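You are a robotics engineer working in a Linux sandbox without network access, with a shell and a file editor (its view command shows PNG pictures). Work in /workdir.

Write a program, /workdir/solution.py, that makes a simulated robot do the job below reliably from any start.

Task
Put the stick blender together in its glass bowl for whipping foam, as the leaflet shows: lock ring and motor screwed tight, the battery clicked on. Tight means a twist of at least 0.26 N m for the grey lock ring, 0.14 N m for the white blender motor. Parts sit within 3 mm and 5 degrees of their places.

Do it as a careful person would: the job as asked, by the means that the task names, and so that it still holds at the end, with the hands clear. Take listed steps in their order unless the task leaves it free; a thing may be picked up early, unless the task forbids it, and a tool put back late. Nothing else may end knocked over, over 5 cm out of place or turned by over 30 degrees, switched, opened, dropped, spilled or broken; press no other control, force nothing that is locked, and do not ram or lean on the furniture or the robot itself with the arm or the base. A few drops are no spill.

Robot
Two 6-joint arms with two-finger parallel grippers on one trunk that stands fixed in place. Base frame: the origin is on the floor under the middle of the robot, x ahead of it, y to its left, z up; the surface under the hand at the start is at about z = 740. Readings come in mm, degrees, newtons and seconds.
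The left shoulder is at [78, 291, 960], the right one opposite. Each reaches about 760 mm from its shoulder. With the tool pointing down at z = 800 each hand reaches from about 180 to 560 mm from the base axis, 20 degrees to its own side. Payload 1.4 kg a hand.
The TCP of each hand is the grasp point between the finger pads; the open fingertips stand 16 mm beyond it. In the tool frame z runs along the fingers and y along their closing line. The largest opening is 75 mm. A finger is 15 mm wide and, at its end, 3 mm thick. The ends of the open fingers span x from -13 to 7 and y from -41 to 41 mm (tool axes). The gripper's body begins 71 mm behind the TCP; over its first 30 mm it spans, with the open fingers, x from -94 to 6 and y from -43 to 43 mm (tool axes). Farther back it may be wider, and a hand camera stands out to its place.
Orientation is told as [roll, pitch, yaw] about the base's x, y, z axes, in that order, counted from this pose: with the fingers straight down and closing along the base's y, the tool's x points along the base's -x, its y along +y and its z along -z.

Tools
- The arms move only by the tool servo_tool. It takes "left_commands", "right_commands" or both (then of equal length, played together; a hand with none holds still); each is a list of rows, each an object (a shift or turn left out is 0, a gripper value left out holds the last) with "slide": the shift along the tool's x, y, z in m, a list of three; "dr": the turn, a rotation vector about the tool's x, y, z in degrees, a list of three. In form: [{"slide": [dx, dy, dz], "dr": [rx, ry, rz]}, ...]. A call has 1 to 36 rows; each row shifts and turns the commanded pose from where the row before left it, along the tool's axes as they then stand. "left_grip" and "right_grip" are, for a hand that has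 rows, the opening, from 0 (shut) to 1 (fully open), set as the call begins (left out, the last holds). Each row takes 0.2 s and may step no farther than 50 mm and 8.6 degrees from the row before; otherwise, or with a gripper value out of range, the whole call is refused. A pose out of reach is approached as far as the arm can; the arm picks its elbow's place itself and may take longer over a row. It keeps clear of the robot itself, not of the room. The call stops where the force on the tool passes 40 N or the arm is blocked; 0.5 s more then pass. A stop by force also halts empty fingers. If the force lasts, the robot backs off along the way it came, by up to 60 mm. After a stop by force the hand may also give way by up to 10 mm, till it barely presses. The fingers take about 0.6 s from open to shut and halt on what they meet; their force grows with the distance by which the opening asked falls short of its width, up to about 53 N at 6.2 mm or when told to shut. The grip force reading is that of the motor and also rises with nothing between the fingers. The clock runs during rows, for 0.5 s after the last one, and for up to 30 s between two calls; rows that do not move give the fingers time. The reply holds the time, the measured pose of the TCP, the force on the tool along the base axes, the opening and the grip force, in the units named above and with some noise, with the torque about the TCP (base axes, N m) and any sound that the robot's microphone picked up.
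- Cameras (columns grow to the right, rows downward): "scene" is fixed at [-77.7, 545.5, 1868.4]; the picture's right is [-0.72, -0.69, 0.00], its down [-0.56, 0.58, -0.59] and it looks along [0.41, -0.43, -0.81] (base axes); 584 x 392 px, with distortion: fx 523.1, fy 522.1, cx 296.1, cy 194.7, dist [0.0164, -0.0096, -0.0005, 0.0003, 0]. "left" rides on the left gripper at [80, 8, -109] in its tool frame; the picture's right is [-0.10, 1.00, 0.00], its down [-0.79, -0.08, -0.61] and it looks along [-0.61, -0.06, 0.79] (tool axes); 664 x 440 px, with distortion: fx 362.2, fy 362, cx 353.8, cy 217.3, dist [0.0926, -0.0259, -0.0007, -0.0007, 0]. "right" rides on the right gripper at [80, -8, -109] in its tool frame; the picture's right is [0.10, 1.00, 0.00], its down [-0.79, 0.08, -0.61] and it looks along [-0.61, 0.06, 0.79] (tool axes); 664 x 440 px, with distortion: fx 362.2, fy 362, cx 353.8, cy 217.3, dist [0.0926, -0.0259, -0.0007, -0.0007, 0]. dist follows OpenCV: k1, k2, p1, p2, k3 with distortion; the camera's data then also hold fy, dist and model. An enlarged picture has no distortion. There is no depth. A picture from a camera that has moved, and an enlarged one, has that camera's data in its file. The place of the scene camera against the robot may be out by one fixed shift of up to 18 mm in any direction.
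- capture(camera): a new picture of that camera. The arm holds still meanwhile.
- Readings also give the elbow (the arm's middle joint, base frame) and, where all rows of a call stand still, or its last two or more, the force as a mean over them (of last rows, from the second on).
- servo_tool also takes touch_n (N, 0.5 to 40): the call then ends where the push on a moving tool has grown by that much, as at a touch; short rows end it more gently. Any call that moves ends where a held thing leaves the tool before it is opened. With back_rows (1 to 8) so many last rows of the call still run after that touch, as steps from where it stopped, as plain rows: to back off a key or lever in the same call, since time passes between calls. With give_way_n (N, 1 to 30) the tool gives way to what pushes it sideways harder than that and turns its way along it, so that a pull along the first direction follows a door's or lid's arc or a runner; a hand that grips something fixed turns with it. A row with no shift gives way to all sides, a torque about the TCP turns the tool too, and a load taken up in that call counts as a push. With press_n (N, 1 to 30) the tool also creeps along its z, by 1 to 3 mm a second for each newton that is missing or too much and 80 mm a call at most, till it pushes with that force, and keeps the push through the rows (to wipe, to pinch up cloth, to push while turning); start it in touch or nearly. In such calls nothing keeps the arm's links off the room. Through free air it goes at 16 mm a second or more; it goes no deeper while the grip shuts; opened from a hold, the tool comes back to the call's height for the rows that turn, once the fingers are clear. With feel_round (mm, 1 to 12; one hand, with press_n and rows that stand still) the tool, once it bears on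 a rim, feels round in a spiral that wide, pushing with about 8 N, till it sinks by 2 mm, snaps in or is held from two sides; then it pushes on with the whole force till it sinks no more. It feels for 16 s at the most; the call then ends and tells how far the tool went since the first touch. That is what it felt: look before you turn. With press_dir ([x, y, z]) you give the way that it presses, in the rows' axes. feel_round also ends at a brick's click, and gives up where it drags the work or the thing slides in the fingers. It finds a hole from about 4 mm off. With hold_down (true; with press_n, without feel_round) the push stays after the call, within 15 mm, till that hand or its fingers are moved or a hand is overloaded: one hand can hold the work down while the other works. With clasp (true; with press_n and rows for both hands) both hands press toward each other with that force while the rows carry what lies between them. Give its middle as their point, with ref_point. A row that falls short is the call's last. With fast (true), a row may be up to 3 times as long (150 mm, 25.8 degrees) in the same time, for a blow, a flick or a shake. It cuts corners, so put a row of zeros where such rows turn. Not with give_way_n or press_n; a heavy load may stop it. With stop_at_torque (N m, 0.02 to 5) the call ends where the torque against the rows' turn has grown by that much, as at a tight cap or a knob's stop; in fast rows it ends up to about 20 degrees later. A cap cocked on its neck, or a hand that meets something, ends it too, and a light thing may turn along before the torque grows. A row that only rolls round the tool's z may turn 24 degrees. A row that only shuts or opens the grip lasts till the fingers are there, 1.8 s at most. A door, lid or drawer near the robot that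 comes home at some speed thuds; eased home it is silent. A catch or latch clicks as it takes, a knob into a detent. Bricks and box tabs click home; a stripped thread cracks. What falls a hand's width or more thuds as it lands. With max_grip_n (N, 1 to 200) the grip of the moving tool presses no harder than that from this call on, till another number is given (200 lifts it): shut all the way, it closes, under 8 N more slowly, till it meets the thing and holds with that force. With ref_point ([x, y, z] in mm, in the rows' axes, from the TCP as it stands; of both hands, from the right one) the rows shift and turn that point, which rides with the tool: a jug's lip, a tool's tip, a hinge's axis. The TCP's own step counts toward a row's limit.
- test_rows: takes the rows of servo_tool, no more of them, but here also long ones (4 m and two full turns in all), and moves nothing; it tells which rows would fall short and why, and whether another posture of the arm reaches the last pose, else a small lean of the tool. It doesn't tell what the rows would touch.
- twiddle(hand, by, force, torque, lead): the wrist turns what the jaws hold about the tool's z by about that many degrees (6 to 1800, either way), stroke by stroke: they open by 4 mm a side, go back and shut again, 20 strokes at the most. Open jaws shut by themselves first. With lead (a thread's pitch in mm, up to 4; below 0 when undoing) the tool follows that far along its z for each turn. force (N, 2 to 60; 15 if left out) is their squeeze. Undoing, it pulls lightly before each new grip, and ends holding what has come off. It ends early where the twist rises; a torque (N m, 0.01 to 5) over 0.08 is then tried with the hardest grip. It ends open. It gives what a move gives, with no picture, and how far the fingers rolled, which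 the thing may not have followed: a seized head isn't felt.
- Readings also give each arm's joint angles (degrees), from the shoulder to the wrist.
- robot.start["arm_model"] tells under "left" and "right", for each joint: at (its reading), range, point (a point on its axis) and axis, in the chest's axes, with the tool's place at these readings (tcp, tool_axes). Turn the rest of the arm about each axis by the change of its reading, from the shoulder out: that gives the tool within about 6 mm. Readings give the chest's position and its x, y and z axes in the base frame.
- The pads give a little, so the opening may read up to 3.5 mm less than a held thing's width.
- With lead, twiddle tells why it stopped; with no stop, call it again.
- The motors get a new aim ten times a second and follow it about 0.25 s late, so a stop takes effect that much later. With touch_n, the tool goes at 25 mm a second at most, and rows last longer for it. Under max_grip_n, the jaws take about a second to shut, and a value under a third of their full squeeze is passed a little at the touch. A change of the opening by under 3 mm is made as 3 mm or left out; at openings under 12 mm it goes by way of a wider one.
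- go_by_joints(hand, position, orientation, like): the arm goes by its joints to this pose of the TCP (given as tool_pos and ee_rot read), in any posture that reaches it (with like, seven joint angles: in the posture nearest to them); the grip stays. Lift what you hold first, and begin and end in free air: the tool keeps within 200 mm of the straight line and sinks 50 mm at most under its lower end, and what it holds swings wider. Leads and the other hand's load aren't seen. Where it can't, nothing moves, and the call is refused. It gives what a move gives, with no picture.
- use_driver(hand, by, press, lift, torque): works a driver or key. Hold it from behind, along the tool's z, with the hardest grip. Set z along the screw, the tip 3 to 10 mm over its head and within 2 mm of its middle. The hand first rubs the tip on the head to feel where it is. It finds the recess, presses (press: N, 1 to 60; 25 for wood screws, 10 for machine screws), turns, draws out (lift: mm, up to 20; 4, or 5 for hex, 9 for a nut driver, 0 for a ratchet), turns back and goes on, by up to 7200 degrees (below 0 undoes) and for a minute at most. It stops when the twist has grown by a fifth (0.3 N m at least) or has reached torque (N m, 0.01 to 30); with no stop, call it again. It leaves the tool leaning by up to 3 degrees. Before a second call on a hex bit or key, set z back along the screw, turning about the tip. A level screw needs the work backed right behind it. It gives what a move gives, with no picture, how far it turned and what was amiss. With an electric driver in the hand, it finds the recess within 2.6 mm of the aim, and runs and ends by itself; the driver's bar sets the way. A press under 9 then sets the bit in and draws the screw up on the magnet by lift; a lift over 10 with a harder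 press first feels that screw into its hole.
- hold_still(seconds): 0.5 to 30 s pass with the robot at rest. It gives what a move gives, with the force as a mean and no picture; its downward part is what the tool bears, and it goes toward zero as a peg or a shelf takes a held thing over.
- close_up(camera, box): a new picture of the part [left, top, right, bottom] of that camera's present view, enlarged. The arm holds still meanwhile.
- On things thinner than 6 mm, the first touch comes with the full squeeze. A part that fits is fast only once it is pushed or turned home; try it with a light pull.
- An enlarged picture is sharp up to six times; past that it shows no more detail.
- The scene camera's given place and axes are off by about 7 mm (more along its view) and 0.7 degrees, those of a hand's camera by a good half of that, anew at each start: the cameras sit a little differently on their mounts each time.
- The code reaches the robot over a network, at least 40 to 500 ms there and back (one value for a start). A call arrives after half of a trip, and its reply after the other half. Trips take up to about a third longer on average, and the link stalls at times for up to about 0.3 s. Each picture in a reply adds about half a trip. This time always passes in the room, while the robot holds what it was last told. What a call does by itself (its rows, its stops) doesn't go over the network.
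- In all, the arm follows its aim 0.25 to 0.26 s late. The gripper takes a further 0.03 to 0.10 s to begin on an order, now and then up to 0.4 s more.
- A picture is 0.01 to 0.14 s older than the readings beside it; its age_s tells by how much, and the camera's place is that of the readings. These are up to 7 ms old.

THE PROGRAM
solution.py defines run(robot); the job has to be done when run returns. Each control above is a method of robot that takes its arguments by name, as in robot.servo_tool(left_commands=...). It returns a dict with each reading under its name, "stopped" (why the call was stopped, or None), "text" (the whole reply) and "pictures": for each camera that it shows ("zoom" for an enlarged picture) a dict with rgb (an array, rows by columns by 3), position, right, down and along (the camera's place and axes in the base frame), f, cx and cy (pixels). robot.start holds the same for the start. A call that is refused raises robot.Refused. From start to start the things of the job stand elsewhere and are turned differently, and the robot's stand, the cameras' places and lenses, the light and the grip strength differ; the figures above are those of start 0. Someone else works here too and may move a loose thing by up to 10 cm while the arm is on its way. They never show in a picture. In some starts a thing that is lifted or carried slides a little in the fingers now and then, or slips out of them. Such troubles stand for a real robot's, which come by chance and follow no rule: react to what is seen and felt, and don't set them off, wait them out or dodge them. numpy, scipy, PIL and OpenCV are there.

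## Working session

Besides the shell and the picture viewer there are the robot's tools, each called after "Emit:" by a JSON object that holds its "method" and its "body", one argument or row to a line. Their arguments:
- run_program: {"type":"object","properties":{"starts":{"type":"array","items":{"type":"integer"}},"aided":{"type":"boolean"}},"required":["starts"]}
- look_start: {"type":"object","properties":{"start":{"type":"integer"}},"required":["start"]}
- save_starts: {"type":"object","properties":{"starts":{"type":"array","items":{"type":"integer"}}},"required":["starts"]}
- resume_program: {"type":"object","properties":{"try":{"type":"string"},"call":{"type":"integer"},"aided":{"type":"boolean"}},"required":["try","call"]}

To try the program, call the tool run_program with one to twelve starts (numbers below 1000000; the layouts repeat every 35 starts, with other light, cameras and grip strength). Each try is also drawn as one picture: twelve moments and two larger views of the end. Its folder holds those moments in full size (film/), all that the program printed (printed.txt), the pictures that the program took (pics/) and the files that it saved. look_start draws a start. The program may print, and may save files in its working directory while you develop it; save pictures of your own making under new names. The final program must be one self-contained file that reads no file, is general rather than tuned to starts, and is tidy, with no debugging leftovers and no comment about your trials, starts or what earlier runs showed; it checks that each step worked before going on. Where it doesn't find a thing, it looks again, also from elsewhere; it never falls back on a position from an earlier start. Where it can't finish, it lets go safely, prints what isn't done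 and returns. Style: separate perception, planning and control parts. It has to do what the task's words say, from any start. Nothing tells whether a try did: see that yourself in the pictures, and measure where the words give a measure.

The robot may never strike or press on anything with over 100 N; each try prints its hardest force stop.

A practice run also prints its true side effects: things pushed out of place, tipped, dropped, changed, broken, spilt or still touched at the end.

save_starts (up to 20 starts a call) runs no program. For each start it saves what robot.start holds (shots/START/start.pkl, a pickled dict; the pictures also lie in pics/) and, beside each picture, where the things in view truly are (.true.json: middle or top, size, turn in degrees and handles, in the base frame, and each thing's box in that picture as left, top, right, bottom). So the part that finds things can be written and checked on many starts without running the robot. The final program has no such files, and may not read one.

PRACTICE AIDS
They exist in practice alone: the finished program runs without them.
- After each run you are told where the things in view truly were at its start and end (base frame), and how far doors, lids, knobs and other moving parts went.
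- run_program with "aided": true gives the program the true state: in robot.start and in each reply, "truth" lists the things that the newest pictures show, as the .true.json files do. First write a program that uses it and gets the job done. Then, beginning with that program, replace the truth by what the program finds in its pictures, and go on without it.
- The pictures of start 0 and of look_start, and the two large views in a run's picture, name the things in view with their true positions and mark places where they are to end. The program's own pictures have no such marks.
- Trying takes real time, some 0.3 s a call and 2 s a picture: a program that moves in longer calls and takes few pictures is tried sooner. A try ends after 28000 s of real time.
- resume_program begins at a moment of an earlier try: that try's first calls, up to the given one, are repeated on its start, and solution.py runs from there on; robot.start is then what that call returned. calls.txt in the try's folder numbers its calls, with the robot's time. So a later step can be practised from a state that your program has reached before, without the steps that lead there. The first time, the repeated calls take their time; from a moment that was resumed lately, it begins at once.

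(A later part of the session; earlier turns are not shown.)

```bash
cd /workdir; cat src/30_vision.py
```

```text
# ======================================================================================
# Perception: pictures and the fit of a shape's edges to them
# ======================================================================================

class Picture:
    """An undistorted picture with its camera. pose is the best guess of where that stood."""

    DIRECTIONS = 8

    def __init__(self, data):
        left, _, right = np.linalg.svd(np.array([data[k] for k in ("right", "down", "along")]).T)
        self.pose = self.read_pose = Pose(data["position"], left @ right)
        self.focal = np.array([data["f"], data.get("fy", data["f"])])
        self.centre = np.array([data["cx"], data["cy"]])
        rgb = np.ascontiguousarray(data["rgb"], np.uint8)
        self.size = np.array(rgb.shape[1::-1])
        inside = np.ones(rgb.shape[:2], np.uint8)
        if data.get("dist") is not None:
            lens = np.diag([*self.focal, 1.0])
            lens[:2, 2] = self.centre
            maps = cv2.initUndistortRectifyMap(lens, np.array(data["dist"], float), None, lens,
                                               rgb.shape[1::-1], cv2.CV_32FC1)
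            inside = cv2.remap(inside, *maps, cv2.INTER_NEAREST)
            rgb = cv2.remap(rgb, *maps, cv2.INTER_CUBIC, borderMode=cv2.BORDER_REPLICATE)
        self.inside = cv2.erode(inside, np.ones((7, 7)), borderValue=0)
        self.tone = cv2.GaussianBlur(np.log(rgb.astype(np.float32) + 30), (0, 0), 0.8)
        self.slopes = [cv2.Scharr(self.tone, -1, *order) / 32 for order in ((1, 0), (0, 1))]
        self.grain = max(0.008, 2.5 * float(np.median(norm(self.slopes[0][::3, ::3]))))
        self.hands = []

    def project(self, points):
        local = (points - self.pose.p) @ self.pose.R
        return local[..., :2] / np.maximum(local[..., 2:], 1) * self.focal + self.centre

    def rays(self, pixels):
        flat = (pixels - self.centre) / self.focal
        return unit(np.concatenate([flat, np.ones_like(flat[..., :1])], axis=-1)) @ self.pose.R.T

    def mm_per_pixel(self, point):
        return max((point - self.pose.p) @ self.pose.axis, 50) / self.focal[0]

    @staticmethod
    def sample(image, pixels):
        grid = pixels.astype(np.float32).reshape(len(pixels), -1, 2)
        values = cv2.remap(image, grid, None, cv2.INTER_LINEAR)
        return values.reshape(pixels.shape[:-1] + image.shape[2:])

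    def behind_hands(self, points, margin):
        hidden = np.zeros(len(points), bool)
        for tool, opening in self.hands:
            local = tool.inv()
            hidden |= hand_hides(local @ points, local @ self.pose.p, opening, margin)
        return hidden

    def shows(self, points, blockers=()):
        """Which points lie in the picture, behind neither a hand nor one of the blockers."""
        seen = (self.sample(self.inside, self.project(points)) > 0) & ~self.behind_hands(points, 1.0)
        for shape, pose in blockers:
            local = pose.inv()
            seen &= ~shape.hides(local @ points, local @ self.pose.p)
        return seen

    def unblocked(self):
        """Mask of the pixels that show the room and not a hand."""
        columns, rows = np.meshgrid(*(np.arange(1.5, n, 4) for n in self.size))
        far = self.pose.p + 1000 * self.rays(np.column_stack([columns.ravel(), rows.ravel()]))
        free = ~self.behind_hands(far, 2.0).reshape(rows.shape)
        return self.inside * cv2.resize(free.astype(np.uint8), tuple(self.size))

    def colours(self):
        """A mask for each colour class; brightness is judged against the green board's."""
        red, green, blue = np.moveaxis(self.tone, 2, 0)
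        teal = (green - red > 0.16) & (blue - red > 0.6 * (green - red))
        board = (green - red > 0.09) & (green - blue > 0.09) & ~teal
        board &= 2 * green - red - blue > 0.28
        level = np.median(green[board] if board.mean() > 0.02 else green - 0.2)
        plain = ~teal & ~board
        return {"teal": teal, "green": board, "plain": plain,
                "dark": plain & (green < level - 0.05), "light": plain & (green > level - 0.15)}

    def edge_strength(self, slope_x, slope_y, normal):
        """The slope across an edge with that normal, and how surely it is such an edge (0 to 1)."""
        across = np.sum((slope_x * normal[..., :1] + slope_y * normal[..., 1:]) ** 2, axis=-1)
        along = np.sum(slope_x**2 + slope_y**2, axis=-1) - across
        return np.sqrt(across), across / (across + 5 * along + self.grain**2)

    def edge_maps(self):
        """For each direction of the normal, how surely a sharp edge lies within two pixels."""
        sharp = [slope - cv2.GaussianBlur(slope, (0, 0), 2.0) for slope in self.slopes]
        maps = []
        for angle in np.arange(self.DIRECTIONS) * np.pi / self.DIRECTIONS:
            normal = np.array([np.cos(angle), np.sin(angle)], np.float32)
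            slope, sure = self.edge_strength(*sharp, normal)
            ridge = slope >= 0.8 * cv2.dilate(slope, np.ones((5, 5)))
            maps.append(cv2.GaussianBlur(cv2.dilate(sure * ridge, np.ones((5, 5))), (0, 0), 1.0))
        return np.array(maps)

    def normals(self, points, tangents):
        """Pixels of edge points, the edges' normals there, and pixels moved along them per mm."""
        pixels = self.project(points)
        normals = unit(self.project(points + 0.1 * tangents) - pixels)[:, ::-1] * [-1, 1]
        local = (points - self.pose.p) @ self.pose.R
        scaled = normals * self.focal
        inward = -np.sum(scaled * local[:, :2], axis=1) / local[:, 2]
        return pixels, normals, np.column_stack([scaled, inward]) / local[:, 2:] @ self.pose.R.T

    def edges_near(self, pixels, normals, reach, count=5):
        """Offsets along each normal of the clearest edges within reach, and their strengths."""
        reach = max(int(reach), count)
        steps = np.arange(-reach - 3, reach + 4)
        lines = pixels[:, None] + steps[:, None] * normals[:, None]
        sideways = normals[:, None, ::-1] * [1, -1]
        slopes = [sum(self.sample(image, lines + shift * sideways) for shift in (-2, 0, 2)) / 3
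                  for image in self.slopes]
        slope, sure = self.edge_strength(*slopes, normals[:, None].astype(np.float32))
        before, here, after = slope[:, 2:-4], slope[:, 3:-3], slope[:, 4:-2]
        peak = (here >= before) & (here > after) & (self.sample(self.inside, lines)[:, 3:-3] > 0)
        crisp = 1 - np.minimum(slope[:, :-6], slope[:, 6:]) / (here + 1e-9)
        strength = peak * sure[:, 3:-3] * np.clip(2.5 * crisp, 0, 1)
        fine = 0.5 * peak * (before - after) / np.minimum(before - 2 * here + after, -1e-9)
        offsets = steps[3:-3] + fine
        best = np.argsort(strength * (abs(offsets) / reach - 4), axis=1)[:, :count]
        return np.take_along_axis(offsets, best, 1), np.take_along_axis(strength, best, 1)

    def green_ends(self, pixels, normals, reach):
        """Like edges_near, for the places where the board's green ends for good."""
        steps = np.arange(-int(reach), int(reach) + 1)
        lines = pixels[:, None] + steps[:, None] * normals[:, None]
        free = self.unblocked()
        mask = cv2.morphologyEx(self.colours()["green"] * free, cv2.MORPH_OPEN, np.ones((5, 5)))
        green = (self.sample(mask, lines) > 0) & (self.rays(lines)[..., 2] < -0.4)
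        ends = np.column_stack([steps[green.argmax(axis=1)], -steps[green[:, ::-1].argmax(axis=1)]])
        beyond = pixels[:, None] + (ends + [-5, 5])[..., None] * normals[:, None]
        sure = self.sample(free, beyond) * (abs(ends) < reach - 2) * green.any(axis=1)[:, None]
        return ends[:, 1:] + 0.5, sure[:, 1:].astype(float)


@dataclass
class Fit:
    """A shape's pose as measured, its covariance, and the share of its outline that was found."""
    pose: Pose
    twist: np.ndarray
    covariance: np.ndarray
    score: float
    seen: float


class EdgeFitter:
    """Finds the pose of a shape near a guess by drawing its outline onto the pictures' edges.

    Many starting poses from the guess's covariance are refined side by side, and the one that
    explains most of the outline wins.
    """

    POINTS = 260
    STARTS = 96

    def __init__(self, pictures, shape, blockers=(), finder=Picture.edges_near):
        self.pictures, self.shape, self.blockers, self.finder = pictures, shape, blockers, finder
        self.random = np.random.default_rng(0)

    def fit(self, guess, covariance, scales=(1.0, 0.4, 0.12)):
        stiffness = np.linalg.inv(covariance)
        root = np.linalg.cholesky(covariance)
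        twist = np.zeros(6)
        for scale in scales:
            found = self._gather(guess.nudged(twist), root * scale)
            if found is None:
                return None
            motion, offsets, strength, seen = found
            starts = self.random.normal(size=(self.STARTS, 6)) @ root.T * scale
            starts *= np.linspace(0, 1, self.STARTS)[:, None] ** 0.5 * 1.4
            width = max(1.5, 0.4 * scale * np.median(norm(motion @ root)))
            steps, weights, targets = self._refine(found, starts, twist, stiffness, width)
            doubt = np.einsum("ki,ij,kj->k", twist + steps, stiffness, twist + steps)
            best = np.argmax(weights.mean(axis=1) - 0.004 * doubt)
            base, twist = twist, twist + steps[best]
        weighted = motion.T * weights[best]
        noise = np.linalg.inv(weighted @ motion + 1e-3 * stiffness)
        measured = noise @ (weighted @ (targets[best] + motion @ base))
        pose = guess.nudged(twist)
        return Fit(pose, measured, noise + self._model_error(pose), weights[best].mean(), seen)

    def _model_error(self, pose):
        """What the shape's own imprecision adds: a wrong size looks like a wrong distance."""
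        middle = pose @ self.shape.middle
        relative = self.shape.blur / self.shape.radius
        sight = (middle - self.pictures[0].pose.p) * relative
        error = spread(self.shape.blur, relative / RAD)
        error[:3, :3] += np.outer(sight, sight)
        arm = lever(pose.p - middle)
        return arm @ error @ arm.T

    def _gather(self, pose, root):
        """For outline points in view: pixels moved per twist, and the edges near them."""
        rows, total, shown = [], 0, 0
        for picture in self.pictures:
            step = 3 * picture.mm_per_pixel(pose @ self.shape.middle)
            points, tangents = self.shape.outline(pose.inv() @ picture.pose.p, step)
            points, tangents = pose @ points, tangents @ pose.R.T
            index = np.flatnonzero(picture.shows(points, self.blockers))
            total, shown = total + len(points), shown + len(index)
            if len(index) < 12:
                continue
            count = min(len(index), max(60, self.POINTS // len(self.pictures)))
            index = index[np.linspace(0, len(index) - 1, count).astype(int)]
            pixels, normals, push = picture.normals(points[index], tangents[index])
            motion = np.hstack([push, np.cross(points[index] - pose.p, push) * RAD])
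            reach = min(250, 3 + 2.5 * np.percentile(norm(motion @ root), 90))
            offsets, strength = self.finder(picture, pixels, normals, reach)
            slack = np.hypot(1.0, 1.5 * self.shape.blur * norm(push))[:, None]
            rows.append((motion / slack, offsets / slack, strength))
        return (*(np.vstack(column) for column in zip(*rows)), shown / total) if rows else None

    @staticmethod
    def _refine(found, steps, twist, stiffness, width):
        """Robust least squares from every start at once, with a narrowing tolerance."""
        motion, offsets, strength, _ = found
        products = (motion[:, :, None] * motion[:, None, :]).reshape(-1, 36)
        rows = np.arange(len(motion))
        for tolerance in [*np.geomspace(width, 1.2, 6), 1.2, 1.2]:
            miss = (offsets - (steps @ motion.T)[..., None]) / tolerance
            fits = strength / (1 + 0.5 * miss * miss) ** 2
            choice = fits.argmax(axis=2)
            weights = np.take_along_axis(fits, choice[..., None], 2)[..., 0]
            targets = offsets[rows, choice]
            pull = 2 * tolerance**2 * stiffness
            steps = np.linalg.solve((weights @ products).reshape(-1, 6, 6) + pull,
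                                    ((weights * targets) @ motion - pull @ twist)[..., None])[..., 0]
        return steps, weights, targets


class TableSearch:
    """Looks for a shape at every place on the table, in several overview pictures at once."""

    CELL, STEP, POINTS = 100, 5, 40

    def __init__(self, pictures, support):
        self.pictures, self.support = pictures, support
        self.layers = [(p.edge_maps(), p.colours(), p.unblocked()) for p in pictures]

    def candidates(self, shape, rests, area, count):
        """The best poses, well apart, within area (two opposite corners).

        rests lists the poses in which the shape may rest over a point of its support.
        """
        ticks = np.arange(-self.CELL / 2, self.CELL / 2, self.STEP)
        grid = np.array(list(itertools.product(ticks, ticks, [0.0])))
        found = []
        for cell in itertools.product(*(np.arange(low, high - 1, self.CELL) + self.CELL / 2
                                        for low, high in zip(*area))):
            places = grid + [*cell, 0]
            places[:, 2] = self.support(places)
            views, middle = self._best_views(places), places.mean(axis=0)
            for rest in rests if views else []:
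                scores = self.scores(shape, rest.shifted(middle), places - middle, views)
                for _ in range(2):
                    best = scores.argmax()
                    found.append((scores[best], rest.shifted(places[best])))
                    scores[norm(places - places[best]) < 20] = 0
        chosen = []
        for _, pose in sorted(found, key=lambda item: -item[0]):
            if len(chosen) < count and all(norm(pose.p - other.p) > 14
                                           or angle_between(pose.axis, other.axis) > 25
                                           for other in chosen):
                chosen.append(pose)
        return chosen

    def _best_views(self, places, count=4):
        merit = [Picture.sample(free, picture.project(places)).mean()
                 / norm(places[0] - picture.pose.p)
                 for picture, (_, _, free) in zip(self.pictures, self.layers)]
        return [i for i in np.argsort(merit)[::-1][:count] if merit[i] > 0]

    def _pixel_index(self, picture, points, shifts):
        """Flat pixel index of each point (columns) under each shift (rows)."""
        local = ((points - picture.pose.p) @ picture.pose.R).T.astype(np.float32)
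        moved = (shifts @ picture.pose.R).T.astype(np.float32)
        x, y, z = local[:, None, :] + moved[:, :, None]
        z = np.maximum(z, 1)
        column, row = (np.clip(v / z * float(f) + float(c + 0.5), 0, int(n) - 1).astype(np.int32)
                       for v, f, c, n in zip((x, y), picture.focal, picture.centre, picture.size))
        return row * int(picture.size[0]) + column

    def scores(self, shape, pose, shifts, views):
        """How well edges and colour agree with the shape at a pose, for each of many shifts."""
        agreed, counted = 0.0, self.POINTS / 2
        for view in views:
            picture, (edges, _, free) = self.pictures[view], self.layers[view]
            points, tangents = shape.outline(pose.inv() @ picture.pose.p, shape.radius / 4)
            pick = np.linspace(0, len(points) - 1, self.POINTS).astype(int)
            points, tangents = pose @ points[pick], tangents[pick] @ pose.R.T
            normals = picture.normals(points, tangents)[1]
            direction = np.rint(heading(normals.T) / 180 * len(edges)).astype(int) % len(edges)
            index = self._pixel_index(picture, points, shifts)
            seen = free.take(index)
            agreed = agreed + np.sum(edges.take(index + direction * free.size) * seen, axis=1)
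            counted = counted + seen.sum(axis=1)
        return agreed / counted * self.colour_match(shape, pose, shifts, views)

    def colour_match(self, shape, pose, shifts, views):
        if shape.colour is None:
            return np.ones(len(shifts))
        agreed, counted = 0.0, 1.0
        for view in views:
            picture, (_, colours, free) = self.pictures[view], self.layers[view]
            skin = shape.skin[::4]
            skin = skin[~shape.hides(skin, pose.inv() @ picture.pose.p)]
            index = self._pixel_index(picture, pose @ skin, shifts)
            seen = free.take(index)
            agreed = agreed + np.sum(colours[shape.colour].take(index) * seen, axis=1)
            counted = counted + seen.sum(axis=1)
        return np.minimum(0.1 + 1.2 * agreed / counted, 1)

    def verify(self, shape, pose, lean, blockers):
        """Fits a candidate closely, letting it lean that far; the score includes its colour."""
        middle = pose @ shape.middle
        views = self._best_views(np.vstack([middle, pose @ shape.skin[::8]]))
        arm = lever(pose.p - middle)
        fitter = EdgeFitter([self.pictures[i] for i in views], shape, blockers)
        fit = fitter.fit(pose, arm @ spread([4, 4, 2.5], lean) @ arm.T, (1.0, 0.3))
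        if fit:
            fit.score *= self.colour_match(shape, fit.pose, np.zeros((1, 3)), views)[0]
            fit.score *= min(1.0, fit.seen * len(views))
        return fit
```

```bash
cd /workdir; cat src/40_world.py
```

```text
# ======================================================================================
# Perception: the estimate of where the hands and the things truly are
# ======================================================================================

class Filter:
    """A Kalman filter whose state is made of named blocks."""

    def __init__(self):
        self.mean, self.covariance, self.blocks = np.zeros(0), np.zeros((0, 0)), {}

    def __getitem__(self, key):
        return self.mean[self.blocks[key]]

    def reset(self, key, covariance, mean=0.0):
        """Adds a block, or forgets all that was known about it."""
        if key not in self.blocks:
            self.blocks[key] = slice(len(self.mean), len(self.mean) + len(covariance))
            self.mean = np.pad(self.mean, (0, len(covariance)))
            self.covariance = np.pad(self.covariance, (0, len(covariance)))
        self.fade(key, 0.0, covariance)
        self[key][:] = mean

    def fade(self, key, keep, noise):
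        block = self.blocks[key]
        self.mean[block] *= keep
        self.covariance[block, :] *= keep
        self.covariance[:, block] *= keep
        self.covariance[block, block] += noise

    def rows(self, terms):
        """A measurement's matrix, from its dependence on some blocks."""
        matrix = np.zeros((len(terms[0][1]), len(self.mean)))
        for key, part in terms:
            matrix[:, self.blocks[key]] += part
        return matrix

    def predicted(self, rows):
        return rows @ self.covariance @ rows.T

    def surprise(self, rows, innovation, noise):
        return innovation @ np.linalg.solve(self.predicted(rows) + noise, innovation)

    def update(self, rows, innovation, noise):
        gain = np.linalg.solve(self.predicted(rows) + noise, rows @ self.covariance).T
        self.mean += gain @ innovation
        self.covariance -= gain @ rows @ self.covariance
        self.covariance = (self.covariance + self.covariance.T) / 2


@dataclass
class Thing:
    """A thing with its pose, which is in the holder's tool frame while a hand holds it."""
    shape: object
    pose: Pose
    holder: str = None


class World:
    """What is known of the arms' errors, the cameras' mounts and the things' poses."""

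    PLAY = spread(1.1, 0.25)
    # How far a thing may have moved unnoticed: hardly, nudged, slid, or shoved over the table.
    SLACKS = (spread(0.5, 0.5), spread(2, 3), spread(5, 7), spread([15, 15, 3], 5))

    def __init__(self, start):
        self.filter, self.things, self.last_seen = Filter(), {}, {}
        self.clutter, self.failures, self.snapped = np.zeros((0, 3)), Counter(), False
        self.reading, self.opening, self.mount, self.lens = {}, {}, {}, {}
        for side in SIDES:
            self.reading[side] = read_pose(start, side)
            self.opening[side] = start[f"{side}_gripper_width"]
            self.lens[side] = Picture(start["pictures"][side])
            self.mount[side] = self.reading[side].inv() @ self.lens[side].read_pose
            self.filter.reset((side, "arm"), np.diag(ERROR_DEVIATION**2), ERROR_MEAN)
            self.filter.reset((side, "play"), self.PLAY)
            self.filter.reset((side, "mount"), spread(4.0, 0.3))
        self.put("board", Pose([560, -30, TABLE_TOP + BOARD_THICKNESS]),
                 spread([45, 70, 1.5], [0.02, 0.02, 3]))

    # ---- the hands

    def note_reading(self, side, reading):
        """Takes a new reading; the farther the arm went, the less its last play still holds."""
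        moved = self.reading[side].twist_to(reading)
        keep = np.exp(-max(0.0, norm(moved[:3]) / 80 + norm(moved[3:]) / 25 - 0.008))
        self.filter.fade((side, "play"), keep, (1 - keep**2) * self.PLAY)
        self.reading[side] = reading

    def note_reply(self, reply):
        for side in SIDES:
            self.note_reading(side, read_pose(reply, side))
            self.opening[side] = reply[f"{side}_gripper_width"]
        sounds = [line for line in reply["text"].splitlines() if line.startswith("heard")]
        self.snapped |= any("snap" in line for line in sounds)

    def _arm_error(self, side, reading):
        return error_basis(side, inverse(side, reading)) @ self.filter[side, "arm"]

    def tool(self, side, reading=None):
        """The true pose of a tool: now, or at some other reading."""
        if reading is not None:
            return reading.nudged(self._arm_error(side, reading))
        reading = self.reading[side]
        return reading.nudged(self._arm_error(side, reading) + self.filter[side, "play"])

    def reading_for(self, side, tool):
        """The reading at which a tool truly has that pose."""
        reading = tool
        for _ in range(2):
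            reading = tool.nudged(-self._arm_error(side, reading))
        return reading

    def camera(self, side, tool):
        return tool @ self.mount[side].nudged(self.filter[side, "mount"])

    def _tool_terms(self, side, point, sign):
        """How a point that rides with a tool depends on the filter's state."""
        arm = sign * lever(point - self.tool(side).p)
        basis = error_basis(side, inverse(side, self.reading[side]))
        return [((side, "arm"), arm @ basis), ((side, "play"), arm)]

    def _mount_terms(self, side, point):
        tool = self.tool(side)
        return [((side, "mount"), -lever(point - self.camera(side, tool).p) @ reframe(tool.R))]

    def place_camera(self, side, picture):
        """Gives a picture that was just taken the present estimate of its camera and the hands."""
        picture.pose = self.camera(side, self.tool(side))
        picture.hands = [(self.tool(s), self.opening[s]) for s in SIDES]

    # ---- the things

    def pose(self, name):
        thing = self.things[name]
        return self.tool(thing.holder) @ thing.pose if thing.holder else thing.pose

    def middle(self, name):
        return self.pose(name) @ self.things[name].shape.middle

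    def held_by(self, side):
        return next((name for name, thing in self.things.items() if thing.holder == side), None)

    def solids(self, without=()):
        return [(SHAPES[name], self.pose(name)) for name in self.things
                if name in SHAPES and name not in without]

    def put(self, name, pose, covariance, holder=None):
        """Sets a thing's pose in the room anew, with a covariance about its middle."""
        shape = SHAPES[name] if name in SHAPES else Board()
        pose = self.tool(holder).inv() @ pose if holder else pose
        self.things[name] = Thing(shape, pose, holder)
        self.filter.reset(name, np.zeros((6, 6)))
        self.loosen(name, covariance)

    def forget(self, name):
        self.last_seen[name] = self.middle(name)
        del self.things[name]

    def supposing(self, name, pose):
        """A world for planning in which a thing rests at that pose, or is gone."""
        world = copy.copy(self)
        world.things = {key: thing for key, thing in self.things.items() if key != name}
        if pose:
            world.things[name] = Thing(SHAPES[name], pose)
        return world

    def lowering(self, side, depth):
        """A world for planning in which a hand has gone down that far."""
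        world = copy.copy(self)
        world.reading = {**self.reading, side: self.reading[side].shifted(-UP * depth)}
        return world

    def seat(self, name):
        """Where a part sits when it is fully on its base."""
        joint = JOINTS[name]
        return Pose(self.pose(joint.base).along(joint.height))

    def misfit(self, name):
        """How far a part is off its seat: sideways, in height, and in tilt."""
        pose = self.pose(name)
        offset = pose.p - self.seat(name).p
        return norm(offset[:2]), offset[2], angle_between(pose.axis, UP)

    def is_threaded(self, name):
        """Whether a part is part of the way onto its seat, so that it can only go up or down."""
        if name not in JOINTS or JOINTS[name].base not in self.things:
            return False
        aside, height, tilt = self.misfit(name)
        return aside < 12 and -10 < height < JOINTS[name].gates[0].height + 6 and tilt < 20

    def loosen(self, name, covariance):
        """Allows for a thing's having moved by that much about its middle."""
        thing = self.things[name]
        arm = lever(-thing.pose.R @ thing.shape.middle)
        self.filter.fade(name, 1.0, arm @ covariance @ arm.T)

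    def board_distance(self, points):
        """Level distance of points from the board's edge, negative over the board."""
        beyond = abs((self.pose("board").inv() @ points)[..., :2]) - BOARD_HALF
        return norm(np.maximum(beyond, 0)) + np.minimum(beyond.max(axis=-1), 0)

    def floor(self, points):
        """The height of the table or board under points."""
        return self.pose("board").p[2] - BOARD_THICKNESS * (self.board_distance(points) > 0)

    def support(self, points):
        """The height of what a falling thing would land on, under points."""
        tops = [pose.p[2] + shape.top(norm((points - pose.p)[:, :2]))
                for shape, pose in self.solids() if shape.radius > 50]
        return np.max([self.floor(points), *tops], axis=0)

    # ---- measurements

    def _update(self, rows, innovation, noise):
        self.filter.update(rows, innovation, noise)
        for name, thing in self.things.items():
            thing.pose = thing.pose.nudged(self.filter[name])
            self.filter[name][:] = 0

    def _note_level(self, name, base, height):
        """Takes in that a thing stands flat on a base, that high above its origin."""
        pose, under, pick = self.pose(name), self.pose(base), np.eye(6)[2:5]
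        lean = rotvec(swing(pose.axis, under.axis))
        self._update(self.filter.rows([(name, pick), (base, -pick)]),
                     np.array([under.p[2] + height - pose.p[2], *lean[:2]]),
                     np.diag([0.2, 0.1, 0.1]) ** 2)

    def note_if_flat(self, name):
        """Takes in that a thing stands flat on the table or the board, if it seems to."""
        pose, floor = self.pose(name), self.floor(self.pose(name).p)
        if (angle_between(pose.axis, UP) < 6 and abs(pose.p[2] - floor) < 5
                and not -8 < self.board_distance(pose.p) < SHAPES[name].radius + 6):
            self._note_level(name, "board", floor - self.pose("board").p[2])

    def note_dropped(self, name, screwed=False):
        """Expects a part that was let go over its seat to have sunk as far as it can."""
        joint = JOINTS[name]
        height = self.seat(name).p[2] + (joint.thread.proud if joint.thread and not screwed else 0)
        self.put(name, Pose([*self.pose(name).p[:2], height]),
                 spread([1.5, 1.5, 1.5 + joint.stop / 4], 1.5))

    def confirm_seated(self, name):
        """Tells whether a part is down on its base, and takes that in if it is."""
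        joint = JOINTS[name]
        aside, height, tilt = self.misfit(name)
        seated = aside < 2.6 and -3 < height < (0 if joint.snaps else joint.stop) + 2 and tilt < 3.5
        if seated and not joint.stop:
            self._note_level(name, joint.base, joint.height)
        return seated

    def see_fingers(self, side, picture):
        """Learns how the camera sits on the hand from where it sees the fingers."""
        self.place_camera(side, picture)
        picture.hands = []
        tool = self.tool(side)
        edges = np.vstack([on_finger(FINGER_EDGES, sign, self.opening[side]) for sign in (1, -1)])
        rows = self.filter.rows(self._mount_terms(side, tool.p))
        fit = EdgeFitter([picture], Wire(edges)).fit(
            tool, 1.5 * self.filter.predicted(rows) + spread(0.5, 0.1))
        if fit is None or fit.score < 0.55:
            return None
        self._update(rows, fit.twist, fit.covariance)
        return fit

    def _sight_rows(self, side, name):
        """How a thing's pose, as a hand's camera sees it, depends on the filter's state."""
        holder, origin = self.things[name].holder, self.pose(name).p
        terms = self._tool_terms(side, origin, -1) + self._mount_terms(side, origin)
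        if holder:
            terms += self._tool_terms(holder, origin, 1)
        terms.append((name, reframe(self.tool(holder).R if holder else np.eye(3))))
        return self.filter.rows(terms)

    def see_board(self, side, picture):
        self.place_camera(side, picture)
        rows = self._sight_rows(side, "board")
        fitter = EdgeFitter([picture], Board(), self.solids(), Picture.green_ends)
        fit = fitter.fit(self.pose("board"), 1.5 * self.filter.predicted(rows) + spread(1, 0.2))
        if (fit and fit.score > 0.3 and fit.seen > 0.12
                and self.filter.surprise(rows, fit.twist, fit.covariance) < 25):
            self._update(rows, fit.twist, fit.covariance)
            return fit
        return None

    def see(self, side, picture, name, doubt):
        """Measures a thing in a new picture of a hand's camera; None if it isn't found there.

        doubt tells how many of the slacks to try. A wider one counts only where it explains the
        picture clearly better.
        """
        self.place_camera(side, picture)
        shape, pose, rows = SHAPES[name], self.pose(name), self._sight_rows(side, name)
        arm = lever(-pose.R @ shape.middle)
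        fitter = EdgeFitter([picture], shape, self.solids([name]))
        best, needed = None, 0.33 if shape.clear else 0.44
        for slack in self.SLACKS[:doubt]:
            fit = fitter.fit(pose, 1.5 * self.filter.predicted(rows) + arm @ slack @ arm.T)
            if fit and fit.seen > min(0.2, 6 / shape.radius) and fit.score > needed:
                best, needed = fit, fit.score + 0.04
            needed += 0.04
            if needed > 0.78:
                break
        if best:
            for slack in self.SLACKS[:doubt]:
                if self.filter.surprise(rows, best.twist, best.covariance) > 20:
                    self.loosen(name, slack)
            self._update(rows, best.twist, best.covariance)
        return best


def read_pose(reply, side):
    turn = Rotation.from_euler("xyz", reply[f"{side}_ee_rot"], degrees=True).as_matrix()
    return Pose(reply[f"{side}_tool_pos"], turn @ POINTING_DOWN)


def table_places(world, xs, ys):
    places = np.array(list(itertools.product(xs, ys, [0.0])))
    places[:, 2] = world.floor(places)
    return places


def free_room(world, places, without=()):
    """Level distance of places on the table from the nearest thing."""
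    points = np.vstack([world.clutter, SHOULDER["left"]]
                       + [pose @ shape.skin for shape, pose in world.solids(without)])
    return cdist(places[:, :2], points[:, :2]).min(axis=1)


def resting_ways(shape, fallen):
    """Poses in which a shape may rest over a point, also aslant on the board's edge."""
    ways = [shape.resting(0, 0)]
    if fallen or shape.height < 2 * shape.radius < 100:
        ways += [shape.resting(15 if shape.radius < 50 else 7, yaw).shifted(-UP * step)
                 for yaw in range(0, 360, 45 if fallen else 90) for step in (0, BOARD_THICKNESS)]
    tilts = [shape.lying] if shape.lying else []
    if fallen:
        ways.append(shape.resting(180, 0))
        tilts += [45, 60, 78, 110] if shape.lying else [18, 35] if shape.radius > 50 else [35, 90]
    step = 10 if shape.lying and shape.height > 50 else 30
    return ways + [shape.resting(tilt, yaw) for tilt in tilts for yaw in range(0, 360, step)]


def right_way_round(world, shape, pose):
    """Of the two poses of a lying thing with like ends, the one in which it tipped off the board."""
    bottom, top = world.board_distance(np.array([pose.p, pose.along(shape.height)]))
    if pose.axis[2] < -0.5 or pose.axis[2] < 0.5 and top < bottom:
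        return pose @ Pose(UP * shape.height, rot([0, 180, 0]))
    return pose


def search_in(world, shots):
    """A search in overview pictures, whose cameras are placed by all that is known by now."""
    for side, picture, reading in shots:
        tool = world.tool(side, reading)
        picture.pose, picture.hands = world.camera(side, tool), [(tool, 0.0)]
    return TableSearch([picture for _, picture, _ in shots], world.support)


def find_thing(world, search, name, area, least=0.33):
    """Searches an area for a thing, and enters it in the world if it scores at least that."""
    shape, others, fallen = SHAPES[name], world.solids(), name in world.last_seen
    poses = [pose for pose in search.candidates(shape, resting_ways(shape, fallen), area, 30)
             if all(np.mean(other.distance(place.inv() @ pose @ shape.skin) < 1) < 0.25
                    for other, place in others)][:20 if fallen else 10]
    if fallen and name in JOINTS and JOINTS[name].base in world.things:
        poses += [world.seat(name).shifted(UP * height)
                  for height in np.arange(0, JOINTS[name].gates[0].height + 5, 6)]
    lean = 1.5 if shape.radius > 50 and not fallen else 8.0
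    fits = [search.verify(shape, pose, lean, others) for pose in poses]
    best = max(filter(None, fits), key=lambda fit: fit.score + 0.02 * fit.pose.axis[2], default=None)
    if best is None or best.score < least:
        return None
    pose = right_way_round(world, shape, best.pose) if name == "coupling" else best.pose
    world.put(name, pose, spread(2.5, min(lean, 4.0)))
    return best


def find_clutter(world, search):
    """Places near the board where every picture shows something coloured that isn't a part."""
    places = table_places(world, range(230, 660, 15), range(-650, 651, 15))
    places = places[(world.board_distance(places) > 15) & (free_room(world, places) > 25)]
    tones = np.array([picture.sample(picture.tone, picture.project(places))
                      for picture in search.pictures])
    seen = np.array([picture.shows(places, world.solids()) for picture in search.pictures])
    odd = seen.any(axis=0)
    for hues, shown in zip(np.diff(tones), seen):
        if shown.sum() > 100:
            odd &= ~shown | (norm(hues - np.median(hues[shown], axis=0)) > 0.2)
    return places[odd & seen[seen.sum(axis=1) > 100].any(axis=0)]
```

```bash
cd /workdir; cat src/60_control.py src/dev.py
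```

```text
# ======================================================================================
# Control: the hands
# ======================================================================================

class Hand:
    """Moves one arm and takes its pictures, keeping the world's estimate up to date.

    Poses are true poses of the tool. The command runs ahead of the wanted posture by what the
    joints' friction holds back (lead), what loads bend them (give) and what was left over (trim).
    """

    FRICTION = np.array([0.03, 0.28, 0.1, 0.5, 0.55, 0.55])
    STIFFNESS = np.array([170.0, 170.0, 170.0, 10.0, 10.0, 10.0]) * RAD

    def __init__(self, robot, world, side):
        self.robot, self.world, self.side = robot, world, side
        self.reply, self.grasp = robot.start, None
        self._lose_command()

    # ---- readings

    @property
    def tool(self):
        return self.world.tool(self.side)

    @property
    def aim(self):
        """The pose that the tool was last meant to take."""
        return self.world.tool(self.side, forward(self.side, self.wanted)[0]).nudged(self._play)

    @property
    def _play(self):
        return self.world.filter[self.side, "play"]

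    @property
    def joints(self):
        return inverse(self.side, self.world.reading[self.side])

    @property
    def opening(self):
        return self.world.opening[self.side]

    @property
    def load(self):
        return self.world.held_by(self.side)

    @property
    def push(self):
        """The force with which the tool bears down."""
        return self.reply.get(f"{self.side}_mean force", self.reply[f"{self.side}_ft_force"])[2]

    @property
    def twist(self):
        """The torque with which the tool turns clockwise, as seen from above."""
        return self.reply[f"{self.side}_moment"][2]

    # ---- commands

    def _call(self, tool, **arguments):
        """Calls one of the robot's tools; tells whether it ran to its end."""
        try:
            self.reply = getattr(self.robot, tool)(**arguments)
        except self.robot.Refused:
            return False
        self.world.note_reply(self.reply)
        return not self.reply["stopped"] and "out of reach" not in self.reply["text"]

    def _lose_command(self):
        """After a stop the commanded pose is only known to lie near the reading."""
        self.command, self.wanted, self.exact = self.world.reading[self.side], self.joints, False
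        self.lead, self.trim, self.wrench = np.zeros((3, 6))

    def _restate_command(self):
        turn = Rotation.from_matrix(self.command.R @ POINTING_DOWN.T).as_euler("xyz", degrees=True)
        self.exact = self._call("go_by_joints", hand=self.side, position=self.command.p.tolist(),
                                orientation=turn.tolist(),
                                like=list(self.reply[f"{self.side}_joint angles"]))

    def _send(self, commands, grip=None, **options):
        """Sends commanded poses as rows; a stop or a lost load is a setback."""
        if not self.exact:
            self._restate_command()
        if grip is not None:
            options[f"{self.side}_grip"] = float(np.clip(grip / FULL_OPENING, 0, 1))
        for first in range(0, len(commands), 36):
            rows = []
            for command in commands[first:first + 36]:
                step = self.command.inv() @ command
                slide, turn = step.p.round(1), rotvec(step.R).round(1)
                self.command = self.command @ Pose(slide, rot(turn))
                rows.append({"slide": (slide / 1000).tolist(), "dr": turn.tolist()})
            finished = self._call("servo_tool", **{f"{self.side}_commands": rows}, **options)
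            if not finished:
                self._lose_command()
            self._check_load()
            if not finished:
                raise Setback(f"the {self.side} hand was stopped")

    def _check_load(self):
        name = self.load
        if name and self.opening < 0.4 * self.grasp.hold.width:
            self.world.forget(name)
            raise Setback(f"the {name} slipped out of the hand")

    def _give(self, joints, wrench):
        motion = jacobian(self.side, joints)
        return (motion[:3].T @ wrench[:3] / (1000 * RAD) + motion[3:].T @ wrench[3:]) / self.STIFFNESS

    def _bearing(self):
        """The force and moment with which the hand bears what it holds."""
        if not self.load:
            return np.zeros(6)
        force, arm = UP * SHAPES[self.load].weight, self.world.middle(self.load) - self.tool.p
        return np.concatenate([force, np.cross(arm, force) / 1000])

    def _follow(self, postures, push=None, rest=0, **options):
        """Goes through postures; with push, it bears down that hard instead of bearing its load."""
        goal = self._bearing() if push is None else np.concatenate([-UP * push, np.zeros(3)])
        commands = [self.command]
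        for joints, wrench in zip(postures, np.linspace(self.wrench, goal, len(postures) + 1)[1:]):
            self.lead = np.clip(self.lead + 1.5 * (joints - self.wanted), -self.FRICTION, self.FRICTION)
            self.wanted = joints
            aim = joints + self.lead + self.trim + self._give(joints, wrench)
            aim = np.clip(aim, *(JOINT_RANGE + [1, -1]).T)
            commands += commands[-1].line_to(forward(self.side, aim)[0], 48, 8.4)
        self.wrench = goal
        self._send(commands[1:] + commands[-1:] * rest, **options)

    # ---- moves

    def _posture(self, tool):
        """The posture for a true pose near the present one."""
        return inverse(self.side, self.world.reading_for(self.side, tool.nudged(-self._play)))

    def travel(self, goal, grip=None):
        """Goes to a pose, or a posture, round whatever is in the way."""
        room = Surroundings(self.world, self.side)
        joints = room.posture(goal) if isinstance(goal, Pose) else goal
        route = room.route(joints, max(self.opening, grip or 0))
        self.trim[:] = 0
        self._follow(route, rest=1, grip=grip)

    @property
    def is_parked(self):
        return abs(self.joints - parked(self.side)).max() < 4

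    def park(self):
        if not self.is_parked:
            self.travel(parked(self.side))

    def move(self, tool, step=10.0, **options):
        """Goes straight to a pose."""
        self._follow([self._posture(pose) for pose in self.aim.line_to(tool, step, 7.0)], **options)

    def rise(self, height):
        """Goes straight up by that much, or as far as the arm reaches."""
        room = Surroundings(self.world, self.side)
        for top in (self.aim.shifted(UP * rise) for rise in np.arange(height, 0, -5)):
            if room.margin(top) > 2 and room.hand_gap(top, self.opening) > -3:
                self.move(top, 8.0)
                return

    def settle(self, tool, within, tries=4):
        """Comes down on a pose again and again, trimming the command by what it misses."""
        for _ in range(tries):
            miss = self.tool.twist_to(self.aim)
            motion, change = jacobian(self.side, self.joints), self.wanted - self.joints
            change[3:] *= abs(change[3:]) > 0.7
            change[:3] = np.linalg.solve(motion[:3, :3], miss[:3] - motion[:3, 3:] @ change[3:])
            gain = np.interp(norm(miss[:3]), [0.5, 3], [0.4, 0.85])
            self.trim += gain * change / max(1, abs(change).max() / 3)
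            self.trim /= max(1, norm(motion[:3] @ self.trim) / 16)
            miss = self.tool.twist_to(tool)
            if norm(miss[:3] * [1, 1, 0.5]) < within and norm(miss[3:]) < 1.5:
                return
            self.peck(tool)

    def peck(self, tool, depth=0.0, **options):
        """Rises a little over a pose and comes down on it, or that far beyond."""
        heights = [4.0, *np.linspace(4.0, -depth, int((4 + depth) / 2.5) + 2)]
        self._follow([self._posture(tool.shifted(UP * height)) for height in heights], **options)

    def reach(self, tool, within, step=10.0, **options):
        self.move(tool, step, **options)
        self.settle(tool, within)

    def press(self, force):
        """Bears down on what the tool touches until the reading shows that force."""
        for _ in range(5):
            lack = force - self.push
            if abs(lack) < 2.5:
                return
            push = np.clip(0.45 * lack - self.wrench[2], 0, force)
            self._follow([self.wanted] * 2, push=push, rest=2)

    def turn(self, angle, step):
        """Turns clockwise about the vertical through the tool, bearing down as before."""
        aim, angles = self.aim, np.linspace(0, angle, int(abs(angle) / step) + 2)[1:]
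        self._follow([self._posture(aim.turned(rot(-UP * a), aim.p)) for a in angles],
                     push=-self.wrench[2], rest=2)

    def relax(self):
        """Stops pushing and bearing, and stays where it is once the arm has sprung back."""
        spring = 0.5 + 0.12 * max(self.push, 0)
        self.wanted, self.lead = self.joints, np.zeros(6)
        self._follow([self._posture(self.tool.shifted(UP * spring))], push=0.0)

    def grip(self, opening):
        self._send([self.command], grip=opening)

    # ---- the camera

    def picture(self, box=None):
        if box is None:
            reply = self.robot.capture(camera=self.side)
        else:
            reply = self.robot.close_up(camera=self.side, box=[float(edge) for edge in box])
        picture = Picture(reply["pictures"][self.side if box is None else "zoom"])
        self.world.place_camera(self.side, picture)
        return picture

    def picture_of(self, points, margin):
        """An enlarged picture of the part of the view that shows those points."""
        lens = self.world.lens[self.side]
        self.world.place_camera(self.side, lens)
        pixels = np.clip(lens.project(points), 0, lens.size)
        low, high = pixels.min(axis=0), pixels.max(axis=0)
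        border = 2 * margin / lens.mm_per_pixel(points.mean(axis=0))
        share = max(((high - low + border) / lens.size).max(), 0.3)
        if share > 0.9:
            return self.picture()
        half = lens.size * share / 2
        middle = np.clip((low + high) / 2, half, lens.size - half)
        return self.picture([*(middle - half), *(middle + half)])




# ---- development hooks (not part of the final program)
import pickle, os, sys, traceback, time, io
np.set_printoptions(precision=1, suppress=True, linewidth=200)
DEV = dict(calls=0, pics=0, log=[], truth={}, out=None, n=0)
def say(*a):
    if DEV['out'] is None: DEV['out'] = open('trace.txt', 'w')
    print(DEV['calls'], *a, file=DEV['out'], flush=True)
class Proxy:
    def __init__(s, robot): s.r = robot; s.start = robot.start; s.Refused = robot.Refused
    def __getattr__(s, n):
        def f(**k):
            DEV['calls'] += 1
            try: r = getattr(s.r, n)(**k)
            except s.Refused as e: say('   >> REFUSED', n, e); raise
            if r.get('pictures'):
                DEV['pics'] += 1; d = dict(list(r['pictures'].values())[0])
                DEV['truth'] = {x: t for t in r.get('truth') or [] for x in SHAPES if t['name'].replace(' pack', '').endswith(x)}
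                d['rgb'] = cv2.imencode('.png', np.asarray(d['rgb'], np.uint8))[1]; d['truth'] = DEV['truth']
                os.makedirs('o', exist_ok=True); pickle.dump(d, open('o/%03d.pkl' % DEV['calls'], 'wb'))
                if 'heard' in r['text']: say('   >>', n, r['text'][:300])
            else:
                extra = [l for l in r['text'].split('\n') if l.strip() and not l.startswith(('left_', 'right_', 'chest', 'time', 'left joints', 'right joints', 'stops so far'))]
                if extra: say('   >>', n, ' | '.join(extra)[:420])
            return r
        return f
class Pk(pickle.Pickler):
    def persistent_id(s, o):
        if isinstance(o, Proxy): return 'robot'
        if isinstance(o, Lathe): return 'shape:' + [k for k, v in SHAPES.items() if v is o][0]
        if isinstance(o, type) and globals().get(o.__name__) is o and o.__module__ == Pose.__module__: return 'class:' + o.__name__
def unpickle(path, robot=None):
    u = pickle.Unpickler(open(path, 'rb'))
    u.persistent_load = lambda i: robot if i == 'robot' else SHAPES[i[6:]] if i.startswith('shape') else globals()[i[6:]]
    return u.load()
def lean(p): return rotvec(swing(UP, p.axis))[:2]
def drawn(p, items):
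    im = (np.exp(p.tone) - 30).clip(0, 255).astype(np.uint8)[..., ::-1].copy()
    for sh, po, c in items:
        X = po @ sh.outline(po.inv() @ p.pose.p, 5 * p.mm_per_pixel(po.p))[0]
        for u in p.project(X[p.shows(X)]): cv2.circle(im, (int(u[0] * 16), int(u[1] * 16)), 10, c, -1, cv2.LINE_AA, 4)
    return im
def hook(cls, name):
    def deco(f):
        old = getattr(cls, name); setattr(cls, name, lambda s, *a, **k: f(old, s, *a, **k))
    return deco
def _setback(s, m): Exception.__init__(s, m); say('SETBACK', m); print('[%d %s]' % (DEV['calls'], m.replace('the ', '')), end=' ')
Setback.__init__ = _setback
@hook(World, 'see')
def _(old, w, side, p, name, doubt):
    w.place_camera(side, p); before = w.pose(name); cam = p.pose; DEV['fits'] = []
    rec = dict(side=side, name=name, guess=before, cam=cam, hands=p.hands, others=w.solids([name]), pic=DEV['calls'], holder=w.things[name].holder, truth=DEV['truth'].get(name), doubt=doubt, pred=w.filter.predicted(w._sight_rows(side, name)))
    f = old(w, side, p, name, doubt)
    rec['fit'] = f; raw = f or DEV['fits'][0]; DEV['log'].append(rec)
    t = DEV['truth'].get(name); sh = w.things[name].shape
    say('see', side[0], name, 'ok' if f else 'FAIL', ','.join('%.2f' % g.score + '*' * (g is f and i > 0) if g else '-' for i, g in enumerate(DEV['fits'])), '/%.2f' % raw.seen if raw else '', 'moved', w.middle(name) - before @ sh.middle, '%.1f' % angle_between(before.axis, w.pose(name).axis),
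        *(['err', w.middle(name) - t['centre'], 'tilt %.1f/%d' % (angle_between(w.pose(name).axis, UP), t['tilt'])] if t else []))
    p.marks = getattr(p, 'marks', []) + [(sh, raw.pose if raw else before, (0, 200, 0) if f else (0, 0, 255))]
    cv2.imwrite('o/%03d.jpg' % DEV['calls'], drawn(p, p.marks))
    return f
@hook(EdgeFitter, 'fit')
def _(old, s, *a, **k):
    f = old(s, *a, **k); DEV['fits'] = DEV.get('fits', [])[-6:] + [f]; return f
@hook(Hand, '_send')
def _(old, h, commands, *a, **k):
    try: return old(h, commands, *a, **k)
    finally:
        F = np.array(h.reply.get(f"{h.side}_mean force", h.reply[f"{h.side}_ft_force"]))
        DEV['log'].append(dict(side=h.side, call=DEV['calls'], cmd=inverse(h.side, h.command), q=h.joints, wanted=h.wanted.copy(), lead=h.lead.copy(), trim=h.trim.copy(), wrench=h.wrench.copy(), F=F, M=h.twist, held=h.load, w=h.opening))
        names = [f.name for f in traceback.extract_stack() if f.name not in ('<lambda>', '_', '_follow')]
        say(' ', h.side[0], '.'.join(names[-2:]), len(commands), h.tool.p.round(0), 'miss', forward(h.side, h.wanted)[0].twist_to(h.world.reading[h.side]), 'F', F.round(0), 'Mz %.2f' % h.twist, 'w', h.opening)
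@hook(Hand, 'picture')
def _(old, h, *a):
    p = old(h, *a); p.call = DEV['calls']; p.truth = DEV['truth']; return p
@hook(World, 'confirm_seated')
def _(old, w, name):
    m = np.array(w.misfit(name)); ok = old(w, name); T = DEV['truth']; b = JOINTS[name].base
    say('SEATED', name, ok, m, *(['true', np.array(T[name]['centre']) - T[b]['centre'], T[name]['tilt']] if name in T and b in T else [])); return ok
@hook(Job, '_pass_gate')
def _(old, j, hand, gate, *a):
    c = DEV['calls']; n = hand.load; old(j, hand, gate, *a); say('GATE', n, gate.height, 'calls', DEV['calls'] - c, np.array(j.world.misfit(n)))
@hook(Job, '_stroke')
def _(old, j, hand, grasp, push):
    for t in old(j, hand, grasp, push):
        say('TWIST', grasp.name, '%.2f' % t, 'push %.0f' % hand.push); DEV['tw'] = '%.2f@%.0f' % (t, hand.push); yield t
_plan_grasp, _find_thing = plan_grasp, find_thing
def plan_grasp(world, name, *a, **k):
    t0 = time.process_time(); g = _plan_grasp(world, name, *a, **k)
    say('plan', name, *([g.side, g.hold.tip, g.hold.lean, 'merit %.1f' % g.merit, inverse(g.side, g.tool).round(0), 'to', g.goal.pose.p] if g else [None]), '%.1fs' % (time.process_time() - t0))
    return g
def find_thing(world, search, name, area, **k):
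    t0 = time.process_time()
    if name in world.last_seen or not world.solids():
        for l in world.lens.values(): l.tone = l.slopes = None
        Pk(open('find_%03d_%s.pkl' % (DEV['calls'], name), 'wb')).dump((world, [(p.call, p.pose, p.hands) for p in search.pictures], area, k))
    f = _find_thing(world, search, name, area, **k)
    t = next((p.truth[name] for p in search.pictures[::-1] if name in p.truth), None)
    say('FIND', name, *(['%.2f' % f.score, world.middle(name), 'tilt %.0f' % angle_between(world.pose(name).axis, UP)] if f else [None]), *(['true', t['centre'], t['tilt']] if t else []), '!!!' * bool(f and t and norm(world.middle(name) - t['centre']) > 15), '%.0fs' % (time.process_time() - t0))
    for p in search.pictures: cv2.imwrite('o/%03d.jpg' % p.call, drawn(p, [(s, q, (0, 0, 255)) for s, q in world.solids()]))
    return f
def dump(job, n):
    for h in job.hands.values(): h.reply = {k: v for k, v in h.reply.items() if k != 'pictures'}
    for l in job.world.lens.values(): l.tone = l.slopes = None
    Pk(open('state_%03d_%s.pkl' % (DEV['calls'], n), 'wb')).dump((DEV['calls'], n, job)); say('STEP', n)
class Stop(BaseException): pass
@hook(Job, '_take_step')
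def _(old, j):
    n = '_'.join(j.todo[0]); dump(j, n)
    if n == UNTIL: raise Stop
    old(j); print(n[0] + n.split('_')[1][:3], DEV['calls'], *([DEV['tw']] if n[0] == 's' else []), end='; ')
@hook(Job, '_recover')
def _(old, j):
    if DEV.pop('skip', False): return
    dump(j, 'recover'); DEV['n'] += 1
    if UNTIL == 'recover' and DEV['n'] > 1 or DEV['calls'] > DEV.get('limit', 1500): raise Stop
    old(j)
def run(robot):
    robot = Proxy(robot); job = None
    try:
        if RESUME:
            DEV['calls'], first, job = unpickle(RESUME, robot); DEV['skip'] = first != 'recover'; DEV['n'] = int(DEV['skip']); DEV['limit'] = DEV['calls'] + 1100
            for h in job.hands.values():
                if 'left_tool_pos' in robot.start: h.reply = robot.start
        else:
            job = Job(robot)
        try:
            try: job.work()
            except Setback as e: print('GAVE UP', e)
            job.finish(); dump(job, 'end')
        except Stop: print('STOPPED')
        if 'experiment' in globals(): experiment(job); dump(job, 'after')
    except Exception as e:
        say(traceback.format_exc()); print('EXC', repr(e), traceback.format_exc()[-500:]); dump(job, 'exc')
    finally:
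        Pk(open('log.pkl', 'wb')).dump(DEV['log'])
def tell(job, m=''):
    T = {}
    for c in ('scene', 'left', 'right'):
        job.hands['left'].robot.capture(camera=c); T.update(DEV['truth'])
        if all(n in T for n in m.split() if n in SHAPES): break
    say('TRUE', m, ' '.join('%s %s y%d t%d;' % (n[:3], np.array(t['centre']).astype(int), t['yaw'], t['tilt']) for n, t in T.items() if n in m.split()))
```

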